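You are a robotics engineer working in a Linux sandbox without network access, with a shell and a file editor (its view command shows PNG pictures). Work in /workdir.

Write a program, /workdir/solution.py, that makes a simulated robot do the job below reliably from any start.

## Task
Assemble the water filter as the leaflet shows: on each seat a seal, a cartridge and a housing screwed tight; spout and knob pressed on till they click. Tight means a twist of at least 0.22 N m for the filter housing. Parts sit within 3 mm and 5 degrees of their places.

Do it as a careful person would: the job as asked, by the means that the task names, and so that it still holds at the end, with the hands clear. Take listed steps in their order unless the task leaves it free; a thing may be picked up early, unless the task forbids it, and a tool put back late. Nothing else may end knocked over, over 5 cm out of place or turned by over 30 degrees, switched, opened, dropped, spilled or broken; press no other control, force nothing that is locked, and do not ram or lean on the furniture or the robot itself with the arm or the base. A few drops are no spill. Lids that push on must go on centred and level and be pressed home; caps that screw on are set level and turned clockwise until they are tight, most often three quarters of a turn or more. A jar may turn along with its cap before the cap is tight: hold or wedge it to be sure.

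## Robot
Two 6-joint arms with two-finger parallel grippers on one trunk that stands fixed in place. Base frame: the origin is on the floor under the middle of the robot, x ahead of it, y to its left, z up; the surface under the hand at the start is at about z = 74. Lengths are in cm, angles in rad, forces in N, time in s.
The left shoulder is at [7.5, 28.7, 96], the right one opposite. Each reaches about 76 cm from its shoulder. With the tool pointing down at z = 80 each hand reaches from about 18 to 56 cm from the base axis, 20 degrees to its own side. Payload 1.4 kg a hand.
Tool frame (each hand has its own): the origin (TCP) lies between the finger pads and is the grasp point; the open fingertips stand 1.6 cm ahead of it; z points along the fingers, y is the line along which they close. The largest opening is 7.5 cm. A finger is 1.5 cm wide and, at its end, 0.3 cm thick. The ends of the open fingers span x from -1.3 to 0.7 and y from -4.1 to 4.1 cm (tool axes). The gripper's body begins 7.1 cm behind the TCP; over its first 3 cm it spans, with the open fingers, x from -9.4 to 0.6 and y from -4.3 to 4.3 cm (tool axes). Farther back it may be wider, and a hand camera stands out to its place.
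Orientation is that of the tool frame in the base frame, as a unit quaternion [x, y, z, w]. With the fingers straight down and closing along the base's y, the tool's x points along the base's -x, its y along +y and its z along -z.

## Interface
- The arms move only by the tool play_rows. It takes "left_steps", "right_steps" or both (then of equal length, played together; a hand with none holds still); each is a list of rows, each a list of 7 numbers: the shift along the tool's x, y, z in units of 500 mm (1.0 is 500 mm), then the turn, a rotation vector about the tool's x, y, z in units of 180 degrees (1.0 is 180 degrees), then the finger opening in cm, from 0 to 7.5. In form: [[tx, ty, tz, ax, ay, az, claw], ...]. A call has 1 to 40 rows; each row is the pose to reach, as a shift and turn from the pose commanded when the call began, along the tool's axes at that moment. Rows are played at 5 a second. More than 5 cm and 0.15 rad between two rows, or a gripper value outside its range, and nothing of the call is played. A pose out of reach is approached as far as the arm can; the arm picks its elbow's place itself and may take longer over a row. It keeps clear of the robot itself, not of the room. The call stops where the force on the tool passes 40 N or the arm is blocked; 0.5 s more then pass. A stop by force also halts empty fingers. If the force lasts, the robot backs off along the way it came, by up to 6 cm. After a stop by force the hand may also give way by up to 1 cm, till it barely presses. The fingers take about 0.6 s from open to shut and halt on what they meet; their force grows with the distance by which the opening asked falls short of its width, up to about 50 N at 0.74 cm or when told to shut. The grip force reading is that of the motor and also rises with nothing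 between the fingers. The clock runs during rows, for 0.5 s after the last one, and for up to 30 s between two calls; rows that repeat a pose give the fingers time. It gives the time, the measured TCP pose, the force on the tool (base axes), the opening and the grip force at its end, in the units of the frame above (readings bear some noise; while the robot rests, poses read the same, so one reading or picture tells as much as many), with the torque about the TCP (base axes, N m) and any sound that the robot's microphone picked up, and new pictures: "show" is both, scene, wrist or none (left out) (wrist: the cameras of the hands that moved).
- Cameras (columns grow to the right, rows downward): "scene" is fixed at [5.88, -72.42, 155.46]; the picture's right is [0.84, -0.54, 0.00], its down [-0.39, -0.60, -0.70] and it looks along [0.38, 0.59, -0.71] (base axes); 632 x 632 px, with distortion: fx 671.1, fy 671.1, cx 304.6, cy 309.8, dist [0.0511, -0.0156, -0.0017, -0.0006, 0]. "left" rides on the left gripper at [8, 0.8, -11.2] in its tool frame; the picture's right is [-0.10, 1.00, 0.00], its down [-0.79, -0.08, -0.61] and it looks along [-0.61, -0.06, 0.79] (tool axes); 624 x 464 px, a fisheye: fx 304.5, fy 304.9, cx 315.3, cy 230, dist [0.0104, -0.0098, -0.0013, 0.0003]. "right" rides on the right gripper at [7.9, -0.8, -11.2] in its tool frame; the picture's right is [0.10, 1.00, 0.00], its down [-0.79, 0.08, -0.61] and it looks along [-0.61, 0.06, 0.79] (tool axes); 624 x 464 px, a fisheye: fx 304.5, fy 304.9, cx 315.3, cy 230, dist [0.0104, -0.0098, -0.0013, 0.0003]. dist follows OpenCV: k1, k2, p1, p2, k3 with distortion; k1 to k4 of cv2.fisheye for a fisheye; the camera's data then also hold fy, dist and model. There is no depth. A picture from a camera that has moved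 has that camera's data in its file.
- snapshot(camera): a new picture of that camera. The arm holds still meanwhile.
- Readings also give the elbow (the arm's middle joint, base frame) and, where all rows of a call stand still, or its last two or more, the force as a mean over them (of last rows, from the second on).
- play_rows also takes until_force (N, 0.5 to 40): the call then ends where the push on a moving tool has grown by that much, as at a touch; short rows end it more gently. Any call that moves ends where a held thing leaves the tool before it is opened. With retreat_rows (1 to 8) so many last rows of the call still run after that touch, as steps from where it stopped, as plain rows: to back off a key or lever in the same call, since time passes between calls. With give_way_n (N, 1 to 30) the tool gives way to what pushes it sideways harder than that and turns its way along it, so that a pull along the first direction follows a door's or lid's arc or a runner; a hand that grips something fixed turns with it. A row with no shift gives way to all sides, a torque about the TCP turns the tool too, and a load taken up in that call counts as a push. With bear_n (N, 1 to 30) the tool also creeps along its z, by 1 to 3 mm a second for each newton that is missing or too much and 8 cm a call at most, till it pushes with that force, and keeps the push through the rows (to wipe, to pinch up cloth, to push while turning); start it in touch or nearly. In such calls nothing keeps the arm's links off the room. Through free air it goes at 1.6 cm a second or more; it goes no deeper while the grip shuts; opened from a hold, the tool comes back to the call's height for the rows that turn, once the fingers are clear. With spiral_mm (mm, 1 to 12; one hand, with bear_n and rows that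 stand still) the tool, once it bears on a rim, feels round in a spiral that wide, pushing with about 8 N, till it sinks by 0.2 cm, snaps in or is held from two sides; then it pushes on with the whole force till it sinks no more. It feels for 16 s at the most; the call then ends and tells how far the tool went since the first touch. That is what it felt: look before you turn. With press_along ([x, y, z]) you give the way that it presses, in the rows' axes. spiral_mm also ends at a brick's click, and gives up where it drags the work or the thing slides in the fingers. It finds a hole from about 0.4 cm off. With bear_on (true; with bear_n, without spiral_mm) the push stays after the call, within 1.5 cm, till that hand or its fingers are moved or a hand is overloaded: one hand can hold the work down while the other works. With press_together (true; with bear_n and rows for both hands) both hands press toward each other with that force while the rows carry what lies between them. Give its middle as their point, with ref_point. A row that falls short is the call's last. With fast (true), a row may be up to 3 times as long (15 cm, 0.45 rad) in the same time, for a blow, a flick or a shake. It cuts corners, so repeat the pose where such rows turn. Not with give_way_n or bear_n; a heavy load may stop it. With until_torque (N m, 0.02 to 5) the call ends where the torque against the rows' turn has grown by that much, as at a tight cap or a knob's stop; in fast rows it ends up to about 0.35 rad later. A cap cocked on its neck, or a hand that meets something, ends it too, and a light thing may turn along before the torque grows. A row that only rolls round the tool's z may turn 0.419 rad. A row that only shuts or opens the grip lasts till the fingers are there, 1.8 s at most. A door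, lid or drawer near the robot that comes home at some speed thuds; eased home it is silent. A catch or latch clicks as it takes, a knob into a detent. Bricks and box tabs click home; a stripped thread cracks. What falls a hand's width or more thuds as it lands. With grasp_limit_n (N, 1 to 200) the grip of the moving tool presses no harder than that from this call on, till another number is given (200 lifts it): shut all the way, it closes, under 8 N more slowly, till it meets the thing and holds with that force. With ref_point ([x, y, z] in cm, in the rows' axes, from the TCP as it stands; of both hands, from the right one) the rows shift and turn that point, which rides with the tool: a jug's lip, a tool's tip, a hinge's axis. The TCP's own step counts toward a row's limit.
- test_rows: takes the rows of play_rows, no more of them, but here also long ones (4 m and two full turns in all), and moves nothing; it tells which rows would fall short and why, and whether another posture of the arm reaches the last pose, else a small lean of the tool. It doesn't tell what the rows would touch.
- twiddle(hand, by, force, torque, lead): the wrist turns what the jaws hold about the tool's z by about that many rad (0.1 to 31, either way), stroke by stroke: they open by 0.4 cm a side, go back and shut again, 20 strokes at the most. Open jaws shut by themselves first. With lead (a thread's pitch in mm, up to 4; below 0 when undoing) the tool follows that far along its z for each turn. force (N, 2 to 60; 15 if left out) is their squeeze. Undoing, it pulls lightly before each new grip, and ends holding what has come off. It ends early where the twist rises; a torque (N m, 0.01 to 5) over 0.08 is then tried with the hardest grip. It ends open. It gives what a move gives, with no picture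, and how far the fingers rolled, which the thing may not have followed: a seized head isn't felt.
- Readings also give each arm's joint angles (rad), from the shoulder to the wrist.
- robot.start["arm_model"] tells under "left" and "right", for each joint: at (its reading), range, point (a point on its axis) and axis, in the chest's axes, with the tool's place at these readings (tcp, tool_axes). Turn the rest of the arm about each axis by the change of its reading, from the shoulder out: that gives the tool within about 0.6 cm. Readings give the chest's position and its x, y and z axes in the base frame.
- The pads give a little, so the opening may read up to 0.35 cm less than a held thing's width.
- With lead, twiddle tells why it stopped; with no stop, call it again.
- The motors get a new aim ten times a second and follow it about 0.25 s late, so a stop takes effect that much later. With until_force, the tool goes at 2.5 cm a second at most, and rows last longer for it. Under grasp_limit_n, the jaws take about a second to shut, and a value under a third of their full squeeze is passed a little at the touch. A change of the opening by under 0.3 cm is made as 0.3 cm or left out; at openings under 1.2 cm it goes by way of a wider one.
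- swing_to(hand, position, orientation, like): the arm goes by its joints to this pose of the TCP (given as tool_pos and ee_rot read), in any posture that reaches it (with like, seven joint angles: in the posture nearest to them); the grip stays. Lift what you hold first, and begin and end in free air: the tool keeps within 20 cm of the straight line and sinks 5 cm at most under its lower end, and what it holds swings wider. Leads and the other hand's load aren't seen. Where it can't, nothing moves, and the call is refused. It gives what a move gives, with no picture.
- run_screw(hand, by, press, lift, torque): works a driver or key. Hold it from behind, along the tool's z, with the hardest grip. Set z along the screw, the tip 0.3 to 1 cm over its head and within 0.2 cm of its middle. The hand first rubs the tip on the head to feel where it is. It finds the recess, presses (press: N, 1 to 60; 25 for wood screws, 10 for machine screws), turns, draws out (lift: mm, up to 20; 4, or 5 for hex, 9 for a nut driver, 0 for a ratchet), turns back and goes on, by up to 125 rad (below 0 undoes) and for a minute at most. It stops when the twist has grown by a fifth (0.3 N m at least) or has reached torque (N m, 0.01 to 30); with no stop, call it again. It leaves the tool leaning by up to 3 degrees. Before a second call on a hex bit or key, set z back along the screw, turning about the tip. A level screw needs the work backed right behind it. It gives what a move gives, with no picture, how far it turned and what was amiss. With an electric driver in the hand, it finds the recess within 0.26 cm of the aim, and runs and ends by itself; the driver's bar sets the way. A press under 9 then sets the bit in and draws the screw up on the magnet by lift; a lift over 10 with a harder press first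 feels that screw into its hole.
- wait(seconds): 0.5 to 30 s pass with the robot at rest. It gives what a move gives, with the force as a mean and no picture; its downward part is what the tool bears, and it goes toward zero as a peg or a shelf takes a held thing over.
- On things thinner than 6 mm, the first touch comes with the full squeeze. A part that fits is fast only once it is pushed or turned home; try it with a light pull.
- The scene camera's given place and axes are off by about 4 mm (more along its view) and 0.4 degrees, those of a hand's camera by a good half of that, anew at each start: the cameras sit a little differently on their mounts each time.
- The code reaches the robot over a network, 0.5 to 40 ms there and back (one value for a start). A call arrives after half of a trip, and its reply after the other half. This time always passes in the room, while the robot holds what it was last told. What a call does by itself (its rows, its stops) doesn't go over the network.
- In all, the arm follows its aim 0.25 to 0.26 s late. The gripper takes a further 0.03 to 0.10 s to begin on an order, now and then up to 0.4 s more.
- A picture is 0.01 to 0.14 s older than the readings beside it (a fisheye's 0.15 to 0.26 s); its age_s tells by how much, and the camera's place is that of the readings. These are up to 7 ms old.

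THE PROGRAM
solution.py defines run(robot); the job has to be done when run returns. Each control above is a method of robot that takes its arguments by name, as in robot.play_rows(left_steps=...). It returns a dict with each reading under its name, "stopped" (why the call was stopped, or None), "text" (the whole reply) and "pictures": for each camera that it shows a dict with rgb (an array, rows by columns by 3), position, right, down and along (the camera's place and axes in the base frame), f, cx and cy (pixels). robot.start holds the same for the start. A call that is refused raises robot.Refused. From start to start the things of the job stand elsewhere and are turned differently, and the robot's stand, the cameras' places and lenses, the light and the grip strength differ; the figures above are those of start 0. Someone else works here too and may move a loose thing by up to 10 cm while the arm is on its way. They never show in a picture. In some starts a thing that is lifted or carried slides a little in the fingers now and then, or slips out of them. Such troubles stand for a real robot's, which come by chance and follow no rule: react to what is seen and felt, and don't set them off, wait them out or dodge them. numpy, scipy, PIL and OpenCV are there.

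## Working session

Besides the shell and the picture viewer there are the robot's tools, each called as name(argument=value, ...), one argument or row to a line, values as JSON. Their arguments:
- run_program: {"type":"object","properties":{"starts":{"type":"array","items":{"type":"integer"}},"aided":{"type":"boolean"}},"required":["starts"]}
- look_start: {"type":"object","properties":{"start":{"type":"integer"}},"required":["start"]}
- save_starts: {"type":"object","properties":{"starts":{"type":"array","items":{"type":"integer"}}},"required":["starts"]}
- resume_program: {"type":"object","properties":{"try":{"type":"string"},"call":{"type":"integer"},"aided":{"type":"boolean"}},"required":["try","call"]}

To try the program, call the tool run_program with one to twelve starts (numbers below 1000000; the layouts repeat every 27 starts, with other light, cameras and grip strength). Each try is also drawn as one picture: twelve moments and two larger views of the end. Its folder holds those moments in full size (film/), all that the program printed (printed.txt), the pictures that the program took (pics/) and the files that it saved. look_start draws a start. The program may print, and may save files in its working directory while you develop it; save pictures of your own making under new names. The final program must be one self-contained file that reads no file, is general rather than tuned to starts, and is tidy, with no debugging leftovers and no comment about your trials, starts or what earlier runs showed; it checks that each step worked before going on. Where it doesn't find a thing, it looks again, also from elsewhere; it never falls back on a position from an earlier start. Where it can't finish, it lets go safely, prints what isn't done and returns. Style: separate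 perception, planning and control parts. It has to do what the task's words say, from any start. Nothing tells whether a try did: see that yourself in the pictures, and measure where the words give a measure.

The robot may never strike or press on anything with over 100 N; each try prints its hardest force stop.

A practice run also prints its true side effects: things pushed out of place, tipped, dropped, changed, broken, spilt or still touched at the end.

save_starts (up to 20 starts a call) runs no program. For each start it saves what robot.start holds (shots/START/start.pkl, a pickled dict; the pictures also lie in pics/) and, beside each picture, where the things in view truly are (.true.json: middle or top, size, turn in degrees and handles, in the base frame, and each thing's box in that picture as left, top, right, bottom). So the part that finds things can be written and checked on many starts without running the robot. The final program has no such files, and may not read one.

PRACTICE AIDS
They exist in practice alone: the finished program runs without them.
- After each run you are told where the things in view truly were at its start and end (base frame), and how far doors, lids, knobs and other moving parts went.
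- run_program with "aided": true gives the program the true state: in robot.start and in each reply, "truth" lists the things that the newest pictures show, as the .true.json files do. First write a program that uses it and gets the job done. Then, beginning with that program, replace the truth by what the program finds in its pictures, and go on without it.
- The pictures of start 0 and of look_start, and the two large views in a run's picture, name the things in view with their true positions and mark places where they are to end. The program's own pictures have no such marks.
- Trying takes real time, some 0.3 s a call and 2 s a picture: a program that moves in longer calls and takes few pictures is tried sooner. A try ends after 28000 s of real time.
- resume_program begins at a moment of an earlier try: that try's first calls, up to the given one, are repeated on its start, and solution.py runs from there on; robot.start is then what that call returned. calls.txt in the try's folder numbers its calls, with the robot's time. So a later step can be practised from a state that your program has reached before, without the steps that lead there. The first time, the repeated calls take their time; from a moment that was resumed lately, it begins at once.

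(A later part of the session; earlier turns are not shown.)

```bash
cd /workdir; cat src/j_task*; cat src/c2_kinds*
```

```text
# ======================================================================================
# The task
# ======================================================================================

ATTEMPTS = 7
FINISHES = {SEAL: settle_seal, HOUSING: screw_tight, KNOB: press_home, SPOUT: press_home}


def choose_leg(rig, site):
    """The best way to bring a loose part of the right kind to a site. One that lies on the site goes first."""
    world = rig.world
    for searched in (False, True):
        things = world.all(LOOSE, kind=site.kind)
        things = [thing for thing in things if site.bears(world.base.pose, thing)] or things
        legs = [plan_leg(world, rig.models, thing, site) for thing in things]
        legs = legs if any(legs) else [plan_rescue(world, rig.models, thing) for thing in things]
        if any(legs):
            return min(filter(None, legs), key=lambda leg: leg.price)
        if not searched:
            for thing in things:        # it may not lie as it seemed to
                thing.state = LOST
            rig.search(site.kind)
    raise Mishap(f"no {site.kind.name} was found within reach")


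def choose_rescue(rig):
    """The best way to take up any part that is hemmed in, or None."""
    things = [thing for thing in rig.world.all(LOOSE) if thing.kind.grasps and hemmed_in(rig.world, rig.models, thing)]
    legs = [plan_rescue(rig.world, rig.models, thing) for thing in things]
    return min(filter(None, legs), key=lambda leg: leg.price, default=None)


def fetch(rig, choose):
    """Takes a chosen part in hand, after checking from above that all is still in its place."""
    rig.search_lost()
    leg = choose()
    for _ in range(4):
        if leg is None:
            return
        arm, place = rig.arms[leg.side], leg.thing.centre
        views = rig.views(arm, place, leg.thing, backed(leg.take), leg.opening)
        view = next(views)
        changed = review(rig.world, view)
        if leg.thing.kind is SPOUT:
            views = [view, *views]
            triangulate(rig.world, views)
            view, changed = views[-1], True
        if changed:
            rig.search_lost()
            leg = choose()
        if leg and leg.side == arm.side and leg.opening == arm.opening and norm(leg.thing.centre - place) < 4:
            return pick_up(rig, leg, view)
    raise Mishap("things do not stay in their places")


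def deliver(rig, arm, site, direct):
    """Takes the held part to its site, or to a place on the table where it can be taken in a better way."""
    world, thing = rig.world, arm.load
    for _ in range(4):
        leg = site and plan_leg(world, rig.models, thing, site, arm.side, arm.grasp, direct)
        leg = leg or plan_rest(world, rig.models, arm.side, thing, arm.grasp)
        grip, goal = arm.grip, leg.leave @ arm.grip
        for view in rig.views(arm, goal[:3, 3], like=leg.leave):
            changed = review(world, view)
            base = sight_base(world, view) if leg.stop.site else world.base.pose
            if base is not None:
                break
        else:
            raise Mishap("the filter base is not in sight")
        distance, angle = gap(grip, arm.grip)
        if not changed and distance < 0.6 and angle < 8 * DEG:
            leg.leave = goal @ inv(arm.grip)
            return put_on(rig, arm, leg, base) if leg.stop.site else set_down(rig, arm, leg)
    raise Mishap("things do not stay in their places")


def holder(rig):
    """The arm that holds a part, if any. A part that has slipped out is noted as lost."""
    for arm in rig.arms.values():
        if arm.load and arm.holds:
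            return arm
        if arm.load:
            arm.load.pose = arm.tool @ arm.grip
            arm.load.pose[2, 3], arm.load.state = TABLE, LOST
            arm.load = None
    return None


def fit(rig, site):
    """Fits one part and tells whether that worked."""
    failures = 0
    for attempt in range(ATTEMPTS):
        try:
            for _ in range(4):
                if site.thing is None:
                    if not holder(rig):
                        fetch(rig, partial(choose_leg, rig, site))
                        failures = 0
                    deliver(rig, holder(rig), site, direct=failures < 2)
            if site.thing is None:
                raise Mishap(f"the {site.kind.name} finds no way to its site")
            FINISHES.get(site.kind, confirm_seated)(rig, rig.busy, site)
            return True
        except Mishap as mishap:
            print(f"{site.name}, attempt {attempt + 1}: {mishap}")
            failures += 2 if isinstance(mishap, BadGrip) else 1
    return False


def empty_hands(rig):
    for _ in range(3):
        try:
            if arm := holder(rig):
                deliver(rig, arm, None, direct=False)
        except Mishap as mishap:
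            print(f"setting a part aside: {mishap}")


def bring_forward(rig):
    """Lays those parts out in the open that could not be taken well when their turn comes."""
    for _ in range(ATTEMPTS):
        try:
            fetch(rig, partial(choose_rescue, rig))
            if not holder(rig):
                return
        except Mishap as mishap:
            print(f"bringing a part forward: {mishap}")
        empty_hands(rig)


def farthest_first(world, sites):
    """Sites in such an order that no part is carried over those that have been fitted."""
    places = [thing.centre for thing in world.all(LOOSE) if any(thing.kind is site.kind for site in sites)]
    source = np.mean(places, 0) if places else world.base.centre
    return sorted(sites, key=lambda site: -norm(site.pose(world.base.pose, 0)[:3, 3] - source))


def assemble(rig, sites, done):
    """Follows the leaflet. The middle housing goes first, while there is room to turn it."""
    seals, cartridges, housings = sites[:3], sites[3:6], sites[6:9]
    bring_forward(rig)
    for step in (seals, cartridges, housings[1:2], housings[::2], sites[9:10], sites[10:]):
        for site in farthest_first(rig.world, step):
            inside = [other for other in seals + cartridges if site in housings and (other.spot == site.spot).all()]
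            if done.issuperset(inside) and fit(rig, site):
                done.add(site)
            empty_hands(rig)


def run(robot):
    rig, sites, done = Rig(robot), [Site(*row) for row in SITES], set()
    try:
        rig.survey()
        assemble(rig, sites, done)
        for arm in rig.arms.values():
            rig.park(arm)
    except Mishap as mishap:
        print(f"stopped: {mishap}")
    missing = [site.name for site in sites if site not in done]
    print("Not done: " + ", ".join(missing) if missing else "The water filter is assembled.")


@dataclass
class Solid:
    """An upright box with rounded upright edges, or only its wall. A cylinder is one, too."""
    frame: np.ndarray
    half: np.ndarray
    corner: float = 0.0
    wall: float = 0.0

    def moved(self, T):
        return Solid(T @ self.frame, self.half, self.corner, self.wall)

    def grown(self, margin):
        return Solid(self.frame, self.half + margin, self.corner + margin, self.wall and self.wall + 2 * margin)

    def distance(self, points):
        p = abs((points - self.frame[:3, 3]) @ self.frame[:3, :3]) - self.half
        x, y, z = p[..., 0] + self.corner, p[..., 1] + self.corner, p[..., 2]
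        side = np.hypot(np.maximum(x, 0), np.maximum(y, 0)) + np.minimum(np.maximum(x, y), 0) - self.corner
        if self.wall:
            side = abs(side + self.wall / 2) - self.wall / 2
        return np.hypot(np.maximum(side, 0), np.maximum(z, 0)) + np.minimum(np.maximum(side, z), 0)

    def surface(self, margin):
        """Points round the solid, a margin outside it."""
        out = spokes(12) @ rz(np.pi / 12)
        ring = np.sign(out) * (self.half - self.corner) + (self.corner + margin) * out
        ring = np.vstack([ring + t * (np.roll(ring, 1, 0) - ring) for t in (0, 1 / 3, 2 / 3)])
        heights = np.linspace(-1, 1, 2 + int(self.half[2] / 3)) * (self.half[2] + margin)
        return apply(self.frame, (ring + heights[:, None, None] * Z).reshape(-1, 3))


def box(x, y, z, corner=0.0):
    spans = np.array([x, y, z], float)
    return Solid(pose(p=spans.mean(1)), np.ptp(spans, axis=1) / 2, corner)


def cylinder(radius, low, high, centre=0 * X, wall=0.0):
    middle = [centre[0], centre[1], (low + high) / 2]
    return Solid(pose(p=middle), np.array([radius, radius, (high - low) / 2]), radius, wall)


def rod(radius, a, b):
    return cylinder(radius, 0, norm(b - a)).moved(pose(turn_onto(Z, unit(b - a)), a))


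def balls(radius, points):
    points = np.asarray(points, float).reshape(-1, 3)
    return np.c_[points, np.full(len(points), radius)]


def column(radius, low, high):
    """Balls that fill a cylinder."""
    size = min(radius / 2, (high - low) / 2)
    heights = np.linspace(low + size, high - size, 1 + int((high - low) / size / 2))
    return balls(size, (radius - size) * spokes(8) + heights[:, None, None] * Z)


@dataclass
class Grasps:
    """Ways to hold a part: the tool's pose in the part's frame, the openings and a price for each."""
    poses: np.ndarray
    width: np.ndarray
    opening: np.ndarray
    price: np.ndarray

    def __add__(self, other):
        return Grasps(*map(np.concatenate, zip(vars(self).values(), vars(other).values())))


def grasps(rows):
    return Grasps(*map(np.array, zip(*rows)))


def across(height, lean, depth, turn=0, roll=0):
    """The tool's pose when it leans by an angle and its fingertips reach past a point on the axis."""
    return pose(rz(turn * DEG) @ rx(roll * DEG) @ ry(-lean * DEG) @ DOWN, height * Z) @ pose(p=(depth - 1.6) * Z)


def pinch(lean, below, ahead):
    """The tool's pose across a wall that runs along x; the lower corner of the fingertips lies below and ahead."""
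    corner = [ahead * np.sign(lean), 0, -below]
    return pose(ry(-lean * DEG) @ DOWN, corner) @ pose(p=[-0.65 * np.sign(lean), 0, -1.6])


def stretched(heights, depths, width, opening, rolls=(0,)):
    """Many shallow grasps of a round part, in fine steps; some of them are not quite square to it."""
    return grasps((across(height, lean, depth, turn, roll), width, opening,
                   3 * (max(depths) - depth) ** 2 + abs(roll) / 12)
                  for height, depth, roll in itertools.product(heights, depths, rolls)
                  for lean in np.arange(-135, 136, 5) for turn in (0, 5, 10))


LEANS = (-135, -120, -105, -90, -75, -60, -45, -30, -15, 0, 10, 20, 30, 38, 45, 52, 60, 68, 75, 82, 90, 105, 120, 135)


@dataclass(eq=False)
class Kind:
    """All that is known of a sort of thing."""
    name: str
    outline: object           # gives the outline as seen from an eye
    solids: list
    paints: list              # colours, each with the solids that show it
    rests: tuple = (pose(),)  # its poses at rest on a level surface at height 0
    balls: np.ndarray = None
    grasps: Grasps = None
    squeeze: float = 30.0
    round: bool = False       # a turn about its z changes nothing
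    floors: tuple = (0,)      # heights above the table at which it may rest
    sure: float = 0.5         # the share of its outline that must be found
    turning: Grasps = None    # ways to turn or press it on its site
    far: Grasps = None        # ways to take it at the end of the arms' reach

    @cached_property
    def centre(self):
        points = np.vstack([solid.surface(0) for solid in self.solids])
        return (points.min(0) + points.max(0)) / 2


def lying(radius):
    return pose(ry(np.pi / 2), radius * Z)


def cartridge(name, colour):
    body = [cylinder(1.9, 0, 7.5)]
    return Kind(name + " cartridge", partial(cartridge_outline, name), body, [(colour, body)],
                (pose(), lying(1.9)), column(1.9, 0, 7.5),
                grasps((across(height, lean, 1.2), 3.7, 5.8, 0.2 * (height < 6) + abs(lean) / 150)
                       for height in (6, 4.5) for lean in LEANS), round=True,
                far=stretched((6.7,), (0.2, 0.6, 1.1), 3.7, 5.4))


def seal():
    ring = [cylinder(SEAL_OUTER, 0, SEAL_HEIGHT, wall=SEAL_OUTER - SEAL_INNER)]
    return Kind("seal", seal_outline, ring, [(RED, ring)], (pose(),), balls(0.3, 2.63 * spokes(16) + 0.25 * Z),
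                grasps((shifted(pinch(lean, below, 0.6 * ((lean / 45) ** 2 - 1)), 2.68 * side * Y), 0.47, 1.3,
                        abs(lean - 10) / 100 + 1.5 * (below < 0))
                       for lean in (-10, 10, 20, 30, 38, 45, 52, 58) for side in (1, -1) for below in (0.35, -0.08)),
                squeeze=12, round=True, floors=(1.6, 0, 4.2))


def housing():
    collar, body = cylinder(2.85, 0, 1.6), cylinder(2.7, 1.6, 9.9)
    return Kind("housing", housing_outline, [collar, body], [(BLUE, [collar]), (GREY, [body])],
                (lying(2.8), pose()), column(2.85, 0, 10),
                grasps((across(height, lean, 1.3), 5.54, opening, abs(height - 7) / 15 + (opening < 7) / 2)
                       for height in (7.8, 6.3, 4.5) for lean in LEANS for opening in (7.4, 6.4)), round=True,
                turning=grasps((across(height, lean, 1.3), 5.54, opening, 7.4 - opening + (height < 7.5) / 4)
                               for height in (7.6, 6.8) for lean in (0, 10, 20, 30, 38, 45, 52, 60)
                               for opening in (7.4, 6.8)),
                far=stretched((1.6, 4, 6.5, 8.8, 9.1), (0.15, 0.5, 1), 5.6, 6.7))


def knob():
    body = [cylinder(1.38, 0, 1.9)]
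    return Kind("knob", knob_outline, body, [(BLUE, body)], (pose(), lying(1.38)), column(1.38, 0, 1.9),
                grasps((across(1.25, lean, 0.45), 2.68, 4.6, abs(lean - 10) / 100) for lean in LEANS),
                round=True, floors=(0, 3.6),
                turning=grasps((across(1.25, lean, 0.45), 2.68, 4.6, lean / 40) for lean in (0, 10, 20, 30, 38, 45, 52)),
                far=stretched((1.45,), (0.1, 0.4), 2.68, 4.2, (0, -7, 7, -14, 14)))


def pinches(places, rolls, leans, depths):
    """Grasps of the spout's tube; the best are deep, square and near its socket."""
    return grasps((place @ pose(rx(roll * DEG)) @ pinch(lean, below, 0.3), 0.78, 2.4,
                   (below < 0.5) + abs(roll) / 30 + (norm(place[:3, 3] - 6 * Z) / 8) ** 2)
                  for place, roll, lean, below in itertools.product(places, rolls, leans, depths))


def spout():
    (spine, way), leans = SPOUT_SPINE, (-28, -22, -15, 0, 15, 28, 38, 45, 52)
    tube = [rod(0.45, a, b) for a, b in itertools.pairwise(spine[[0, 14, 18, 22, 26, 30, 32]])]
    socket = [cylinder(1.45, 0, 0.5), cylinder(1.25, 0, 3.2), cylinder(0.8, 3.2, 4.4)]
    places = [pose(np.c_[along * way[i], np.cross(face * Y, along * way[i]), face * Y], spine[i])
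              for i in (2, 4, 9, 16, 19, 22, 25, 28, 31) for along in (1, -1) for face in (1, -1)]
    return Kind("spout", spout_outline, socket + tube, [(GREY, socket[:2]), (GREY, tube)],
                tuple(pose(ry(93.5 * DEG) @ rz(side * np.pi / 2), 1.4 * Z) for side in (1, -1)),
                np.vstack([balls(1.3, np.array([[1.2], [2.6]]) * Z), balls(0.55, spine[::2])]),
                pinches(places, (0,), leans, (0.8, 0.35)) + pinches(places[:12], (-24, 24), leans, (0.8,)),
                squeeze=200, floors=(0, 1), sure=0.3,
                turning=grasps((across(height, lean, 1.0), 0.78, 3.0, (lean - 62) / 30 + (height > 6) / 3)
                               for height in (5.3, 6.3) for lean in (63, 68, 75)),
                far=pinches(places, range(-27, 28, 9), range(-30, 56, 5), (0.45,)))


def filter_base():
    body = box((-16.5, 16.5), (-5.5, 5.5), (-0.5, DECK), 1.87)
    fittings = [rod(0.8, np.array([-18.5, 0, 1.5]), 1.5 * Z - 16 * X), cylinder(0.4, DECK, KNOB_STEM[2], KNOB_STEM),
                cylinder(0.5, DECK, SPOUT_STUB[2], SPOUT_STUB)]
    seats = [cylinder(radius, DECK, top, x * X) for x in SEATS
             for radius, top in ((NECK_RADIUS, NECK_TOP), (PEG_RADIUS, PEG_TOP))]
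    return Kind("filter base", base_outline, [body] + fittings + seats, [(PALE, [body])], (pose(p=0.5 * Z),))


def board(name, outline, length, fittings):
    plate = box((-length / 2, length / 2), (-3.5, 3.5), (0, 1))
    return Kind(name, outline, [plate] + fittings, [(TIMBER, [plate])], sure=0.55)


SEAL, HOUSING, KNOB, SPOUT, BASE = seal(), housing(), knob(), spout(), filter_base()
CARTRIDGES = (cartridge("white", PALE), cartridge("black", BLACK), cartridge("orange", ORANGE))
SEAL_REST = board("seal rest", partial(board_outline, 25, 7), 25,
                  [box((-12.5, 12.5), sorted((0.95 * side, 1.48 * side)), (0, 1.6)) for side in (1, -1)])
HOLDER = board("spout holder", holder_outline, 12, [cylinder(0.55, 0, HOLDER_PEG[2], HOLDER_PEG)])
INVENTORY = {HOUSING: 3, **dict.fromkeys(CARTRIDGES, 1), KNOB: 1, SEAL: 3, SPOUT: 1, SEAL_REST: 1, HOLDER: 1}
SITES = ([(f"seal on seat {n + 1}", SEAL, x * X, NECK_TOP, DECK) for n, x in enumerate(SEATS)]
         + [(kind.name, kind, x * X, PEG_TOP, 4.6) for kind, x in zip(CARTRIDGES, SEATS)]
         + [(f"housing on seat {n + 1}", HOUSING, x * X, 12.1, 4.3) for n, x in enumerate(SEATS)]
         + [("knob", KNOB, KNOB_STEM, KNOB_STEM[2], 3.85), ("spout", SPOUT, SPOUT_STUB, SPOUT_STUB[2], 3.85)])
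FURNITURE = [box((-100, 200), (-200, 200), (0, TABLE)), box((-50, 16.5), (-45, 45), (0, 88.5)), cylinder(8, 88, 170),
             cylinder(6, 88, 100, [6, 29]), cylinder(6, 88, 100, [6, -29])]

LOOSE, LOST, HELD, FITTED = "loose", "lost", "held", "fitted"


@dataclass(eq=False)
class Thing:
    kind: Kind
    pose: np.ndarray          # if it is lost, where it was last
    state: str = LOOSE
    tried: tuple = ()         # the tool's poses in earlier tries to take it
    sought: bool = False      # whether it has been looked for since it was lost

    @property
    def centre(self):
        return apply(self.pose, self.kind.centre)

    @property
    def solids(self):
        return [solid.moved(self.pose) for solid in self.kind.solids]


@dataclass(eq=False)
class Site:
    """A place on the filter base, with the heights of a part's underside as it goes on."""
    name: str
    kind: Kind
    spot: np.ndarray
    entry: float              # here it meets what it goes over
    rest: float               # this far it sinks without force
    thing: Thing = None

    def pose(self, base, height):
        return base @ pose(p=[self.spot[0], self.spot[1], height])

    def bears(self, base, thing):
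        """Whether a thing lies on the site, however badly."""
        return norm((thing.pose - self.pose(base, 0))[:2, 3]) < 3


class World:
    """What is known of the table and of the things on it."""

    def __init__(self):
        self.base, self.things = None, []
        self.walls = list(FURNITURE)
        self.table = np.zeros((0, 3))     # points well inside the table's edges
        self.on_table = True              # for each cell of a chart, whether a thing can lie there

    def all(self, *states, kind=None):
        return [thing for thing in self.things if thing.state in states and kind in (None, thing.kind)]

    def lacks(self, kind):
        return len(self.all(LOOSE, HELD, FITTED, kind=kind)) < INVENTORY[kind]

    def add(self, thing):
        """Enters a thing that has been found, in place of the nearest lost one of its kind."""
        lost = self.all(LOST, kind=thing.kind)
        if lost:
            self.things.remove(min(lost, key=lambda other: norm(other.centre - thing.centre)))
        self.things.append(thing)

    def solids(self, *without):
        """The obstacles. A lost thing counts as one until it has been found elsewhere."""
        things = [thing for thing in self.all(LOOSE, LOST, FITTED) if thing not in without]
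        return self.walls + [solid for thing in things for solid in thing.solids]

    def coming(self, kind):
        """The solids that may stand on the seats by the time that a part of a kind is needed."""
        shapes = [] if kind is SEAL else kind.solids if kind in CARTRIDGES else HOUSING.solids
        return [solid.moved(self.base.pose @ pose(p=[x, 0, NECK_TOP])) for x in SEATS for solid in shapes]

    def blockers(self, thing):
        """The solids that may hide a part of a thing."""
        return [solid.grown(0.25 * (thing is self.base)) for other in self.all(LOOSE, FITTED)
                if other is not thing and norm(other.centre - thing.centre) < 32
                and (other.kind is not SEAL or thing is self.base) for solid in other.solids]

    def place_base(self, base):
        if self.base is None:
            self.base = Thing(BASE, base, FITTED)
            self.things.append(self.base)
        move = base @ inv(self.base.pose)
        for thing in self.all(FITTED):
            thing.pose = move @ thing.pose


def clearance(points, radii, solids, limit=3.0):
    """How far each ball stays from the nearest solid, up to a limit."""
    flat = points.reshape(-1, 3)
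    radii = np.broadcast_to(radii, points.shape[:-1]).ravel()
    least = np.full(len(flat), float(limit))
    low, high = (flat.T - radii - limit).copy(), (flat.T + radii + limit).copy()
    lowest, highest = low.min(1, initial=np.inf), high.max(1, initial=-np.inf)
    for solid in solids:
        extent, middle = abs(solid.frame[:3, :3]) @ solid.half, solid.frame[:3, 3]
        if (lowest < middle + extent).all() and (highest > middle - extent).all():
            near = np.flatnonzero(((low < (middle + extent)[:, None]) & (high > (middle - extent)[:, None])).all(0))
            least[near] = np.minimum(least[near], solid.distance(flat[near]) - radii[near])
    return least.reshape(points.shape[:-1])


def arm_solids(model, q):
    """A generous hull of a whole arm."""
    frames = model.frames(q)
    joints = [frames[0][:3, 3] - 7 * Z, frames[1][:3, 3], frames[2][:3, 3], apply(frames[2], [6, 0, 6]),
              frames[3][:3, 3], apply(frames[-1], [-4.4, 0, -14])]
    hand = [box((-10, 1.5), (-6.5, 6.5), (-17, -5)), box((-5, 1), (-5.5, 5.5), (-5, 2)), box((0, 11), (-2, 2), (-14, -9))]
    return ([rod(5, a - 3 * unit(b - a), b + 3 * unit(b - a)) for a, b in itertools.pairwise(joints)]
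            + [solid.moved(frames[-1]) for solid in hand])
```

```bash
cd /workdir; cat src/e_plan*
```

```text
# ======================================================================================
# Planning: grasps, and the way of a part to its site
# ======================================================================================

def finger_balls():
    """Balls that fill one finger: centre, radius and the room that each should have."""
    rows = []
    for z, near, far, thick, count in ((1.45, 0.5, -0.5, 0.3, 3), (0.7, 0.55, -1.1, 0.42, 3), (0, 0.6, -1.6, 0.55, 4),
                                       (-0.7, 0.65, -2.0, 0.65, 4), (-1.4, 0.65, -2.4, 0.75, 4),
                                       (-2.4, 0.6, -3.1, 1.15, 4), (-3.6, 0.5, -4.1, 1.6, 4),
                                       (-4.8, 0.3, -5.6, 2.0, 4), (-6, 0.1, -7.8, 2.4, 5)):
        rows += [[x, 0.08 + thick / 2, z, thick / 2, 0.4 + 0.1 * (1.45 - z)] for x in np.linspace(near, far, count)]
    return np.array(rows)


FINGER = finger_balls()
PALM = np.vstack([balls(1.6, box_corners((-7.8, -4.4, -0.9), (-3, 0, 3), (-8.6,))),
                  balls(3.3, box_corners((-4.4,), (0,), (-12, -16))),
                  balls(1.0, box_corners((0, 2.2, 4.4, 6.6), (0,), (-12.4,)))])
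CAMERA = balls(0.65, box_corners((-0.5, 0.5), (-0.5, 0.5), (-0.3, -1.55)))
LINKS = ((2, balls(4.0, np.linspace([6, 0, 6], [20, 0, 6], 3))), (3, balls(4.5, 0 * X)), (4, balls(3.8, [0 * X, 5 * X])))
NO_LOAD = np.zeros((0, 4))
STANDOFF, LIFT = 4.5, 4.0
RELAY = 2.0       # the price of setting a part down and taking it anew


def backed(tool, distance=STANDOFF):
    return tool @ pose(p=-distance * Z)


def arm_balls(model, q, opening, load=NO_LOAD):
    """Centres of the balls that fill an arm at each of many postures, their radii and the room they want."""
    frames = model.frames(q)
    half = np.broadcast_to(opening, q.shape[:-1])[..., None, None] / 2
    fingers = [apply(frames[-1], (FINGER[:, :3] + half * Y) * [1, side, 1]) for side in (1, -1)]
    others = [(frames[-1], np.vstack([PALM, load])), (frames[-1] @ model.mount, CAMERA)]
    others += [(frames[j], link) for j, link in LINKS]
    radii = np.concatenate([FINGER[:, 3]] * 2 + [link[:, 3] for _, link in others])
    room = np.r_[FINGER[:, 4], FINGER[:, 4], np.full(len(radii) - 2 * len(FINGER), 1.6)]
    return np.concatenate(fingers + [apply(T, link[:, :3]) for T, link in others], -2), radii, room


def reach_price(model, poses):
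    """What it costs to work near the arm's limits; the last axis but two lists poses that go together."""
    q, margin = model.solve(poses)
    folded = ((q[..., 3] > -22 * DEG) & (abs(q[..., 5]) > 80 * DEG)).any(-1)      # the wrist follows poorly there
    return np.where(margin.min(-1) > 0.06, (np.maximum(0.3 - margin.min(-1), 0) / 0.22) ** 2 + 1.5 * folded, np.inf)


def room_price(model, poses, opening, solids, slack=0.0):
    """What it costs to work close to other things."""
    points, radii, room = arm_balls(model, model.solve(poses)[0], opening[:, None])
    share = np.minimum((clearance(points, radii, solids, 1.6) + slack) / room, 1)
    worst = share.min((-1, -2))
    return np.where(worst > 0.1, 2 * (1 - worst) ** 2 + (1 - share[:, 0]).sum(-1) / 20, np.inf)


def work_prices(model, tools, opening, prices, solids, stations, slack=0.0):
    """Adds the prices of reach and of room for tool poses; `stations` gives the poses that go with each."""
    prices = np.array(np.broadcast_to(prices, tools.shape[:-2]), float)
    opening = np.broadcast_to(opening, prices.shape)
    open_ = np.isfinite(prices)
    prices[open_] += reach_price(model, stations(tools[open_]))
    if solids is not None:
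        which = np.argwhere(np.isfinite(prices))
        for batch in np.array_split(which, 1 + len(which) // 150):
            at = tuple(batch.T)
            prices[at] += room_price(model, stations(tools[at]), opening[at], solids, slack)
    return prices


@dataclass(eq=False)
class Stop:
    """Poses in which a part may be taken or left, the price of each, and how far it is lifted there."""
    poses: np.ndarray
    price: object = 0.0
    lift: float = LIFT
    slack: float = 0.0        # by this much the fingers may crowd their surround
    site: Site = None
    tried: tuple = ()         # tool poses that are best not used again

    def passes(self, tools):
        """The poses that a grasp passes: at the part, backed off from it and lifted with it."""
        return np.stack([tools, backed(tools, 1.2), backed(tools), shifted(tools, self.lift / 2 * Z),
                         shifted(tools, self.lift * Z)], -3)

    def rate(self, model, kind, grasps, solids):
        """For each grasp the best tool pose here and its price. Without solids only the reach counts."""
        poses = (self.poses[:, None] @ pose(ROUND)).reshape(-1, 4, 4) if kind.round else self.poses
        holds = grasps.poses
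        if self.site and kind is SEAL:
            holds = np.array([hooking(hold, inv(hold), pose(), 0, 0.3) for hold in holds])
        tools = poses @ holds[:, None]
        askew, dip, camera_on_top = abs(tools[..., 2, 1]), -tools[..., 2, 2], tools[..., 2, 0] > 0.2
        prices = np.where((dip > -0.02) & (askew < 0.65), self.price + grasps.price[:, None] + 1.5 * askew ** 2, np.inf)
        for tool in self.tried:
            prices += 1.5 * (abs(tools - tool) < [0.2, 0.2, 0.2, 1.2]).all((-1, -2))
        if self.site:
            out_of_sight = angle_between(inv(grasps.poses @ model.mount)[:, None, :3, 3], Z) > 38 * DEG
            prices = np.where(camera_on_top | out_of_sight, np.inf, prices + 9 * np.maximum(0.6 - dip, 0))
        prices = work_prices(model, tools, grasps.opening[:, None], prices, solids, self.passes, self.slack)
        best = np.arange(len(tools)), prices.argmin(1)
        return tools[best], prices[best]


def site_stop(world, site):
    if site.kind is SEAL:
        return Stop(site.pose(world.base.pose, NECK_TOP)[None], lift=2.5, slack=0.2, site=site)
    T, lift = site.pose(world.base.pose, site.rest), site.entry - site.rest + 1.5
    if site.kind.round:
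        return Stop(T[None], lift=lift, site=site)
    yaw = heading(T[:3, 0]) + np.radians(np.arange(-180, 180, 10))
    swivel = abs(wrap(yaw) - heading(T[:3, 0]))
    prices = np.where(abs(wrap(yaw)) < 140 * DEG, 0.3 * swivel, np.inf)
    return Stop(pose(rz(yaw), T[:3, 3]), prices, lift, site=site)


def spare_spots(world, solids, count=16):
    """Well spread points of the table with room round them, near enough to one of the arms."""
    points = world.table[(world.table[:, 0] > 27) & (norm(abs(world.table[:, :2]) - [6, 29]) < 56)]
    room = np.min([clearance(points + height * Z, 0, solids[len(FURNITURE):], 12) for height in (1, 6)], 0)
    spots = []
    while len(spots) < count and room.max(initial=0) > 4.5:
        best = np.argmax(room - 0.06 * abs(points[:, 1]))
        if room[best] > 4.5:
            spots.append(points[best])
        room[norm(points - points[best]) < 7] = 0
    return spots


def table_stops(world, kind, solids, may_lie, raised=0.0):
    """All the ways in which a part may be left on the table; the fingers may need it raised a little."""
    stops = []
    for spot, rest in itertools.product(spare_spots(world, solids), kind.rests):
        standing = rest[2, 2] > 0.9
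        rest = shifted(rest, (raised + 0.45 * (kind in (SEAL, SPOUT))) * Z - apply(rest, kind.centre) * [1, 1, 0])
        for T in pose(ROUND[:1] if standing else ROUND[::2], spot) @ rest:
            room = clearance(apply(T, kind.balls[:, :3]), kind.balls[:, 3], solids[1:], 4).min()
            if room > 1.5 and (standing or may_lie):
                price = 0.2 * (4 - room) + 0.6 * (not standing) + 2 * (kind is SEAL)
                stops.append(Stop(T[None], price, slack=0.1))
    return stops


@dataclass
class Leg:
    """One carry: who takes the part how, and where it goes."""
    price: float
    side: str
    thing: Thing
    width: float
    opening: float
    take: np.ndarray          # the tool's poses
    leave: np.ndarray
    lift: float
    stop: Stop


def cheapest_route(costs):
    """From costs by arm, stop and grasp: the price and the legs (arm, grasp, from, to) from stop 0 to stop 1."""
    value = np.full(costs.shape[1], np.inf)
    value[1] = 0
    for _ in range(4):
        leave = costs + value[:, None]
        take = costs + leave.min(1)[:, None]
        value[2:] = take.min((0, 2))[2:] + RELAY
    legs, here = [], 0
    while here != 1 and len(legs) < 4:
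        arm, grasp = np.unravel_index(take[:, here].argmin(), take[:, here].shape)
        legs.append((arm, grasp, here, leave[arm, :, grasp].argmin()))
        here = legs[-1][-1]
    return take[:, 0].min(), legs


def plan_leg(world, models, thing, site, holder=None, grasp=None, direct=True):
    """The first leg of a part's cheapest way to its site, or None. A holder and its grasp may be given."""
    kind, solids = thing.kind, world.solids(thing)
    grasps = kind.grasps if holder is None else grasp + kind.grasps
    goal = site_stop(world, site)
    lift = goal.lift + 1 if site.bears(world.base.pose, thing) else LIFT
    stops = [Stop(thing.pose[None], lift=lift, slack=0.2, tried=thing.tried), goal]
    rated, exact = {}, set()

    def costs():
        for a, s in itertools.product(range(2), range(len(stops))):
            if (a, s) not in rated:
                rated[a, s] = stops[s].rate(models[SIDES[a]], kind, grasps, None)
        table = np.array([[rated[a, s][1] for s in range(len(stops))] for a in range(2)])
        if holder is not None:
            table[:, 0], table[SIDES.index(holder), 0, 0] = np.inf, 0
            table[SIDES.index(holder), 1, 0] += 0 if direct else 20
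        return table

    while True:
        price, legs = cheapest_route(costs())
        rough = {(a, s) for a, _, *ends in legs for s in ends} - exact
        if np.isfinite(price) and rough:
            for a, s in rough:
                rated[a, s] = stops[s].rate(models[SIDES[a]], kind, grasps, solids)
            exact |= rough
        elif price > RELAY + 0.5 and len(stops) == 2 and (spare := table_stops(world, kind, solids, kind in (HOUSING, SPOUT))):
            stops += spare
        elif np.isfinite(price):
            a, g, _, s = legs[0]
            return Leg(price, SIDES[a], thing, grasps.width[g], grasps.opening[g], rated[a, 0][0][g], rated[a, s][0][g],
                       lift, stops[s])
        else:
            return None


def plan_take(models, thing, solids, grasps):
    """The best way to take a part up, wherever it is to go; its price may be infinite."""
    legs = []
    for side, model in models.items():
        tools, prices = Stop(thing.pose[None], slack=0.2, tried=thing.tried).rate(model, thing.kind, grasps, solids)
        g = prices.argmin()
        legs.append(Leg(prices[g], side, thing, grasps.width[g], grasps.opening[g], tools[g], None, LIFT, None))
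    return min(legs, key=lambda leg: leg.price)


def plan_rescue(world, models, thing):
    """The way to take up a part that is hard to get at, or None."""
    leg = plan_take(models, thing, world.solids(thing), thing.kind.far or thing.kind.grasps)
    return leg if np.isfinite(leg.price) else None


def hemmed_in(world, models, thing):
    """Whether a part is out of the usual reach, or would be much harder to take once the filter has grown."""
    now, later = [plan_take(models, thing, world.solids(thing) + more, thing.kind.grasps).price
                  for more in ([], world.coming(thing.kind))]
    return np.isinf(later) or later > now + 1.5


def plan_rest(world, models, side, thing, grasp):
    """The leg that takes a held part to a free place on the table where it is easy to take again."""
    kind, solids = thing.kind, world.solids(thing) + world.coming(thing.kind)
    for raised in (0, 0.5, 1.1, 2):
        legs = []
        for stop in table_stops(world, kind, solids, True, raised):
            (tool,), (price,) = stop.rate(models[side], kind, grasp, solids)
            if np.isfinite(price):
                legs.append(Leg(price, side, thing, grasp.width[0], grasp.opening[0], None, tool, LIFT, stop))
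        if legs:
            return min(sorted(legs, key=lambda leg: leg.price)[:8], key=lambda leg: leg.price + min(
                plan_take(models, Thing(kind, leg.leave @ inv(grasp.poses[0])), solids, kind.grasps).price, 20))
    raise Mishap(f"there is no place to leave the {kind.name}")
```

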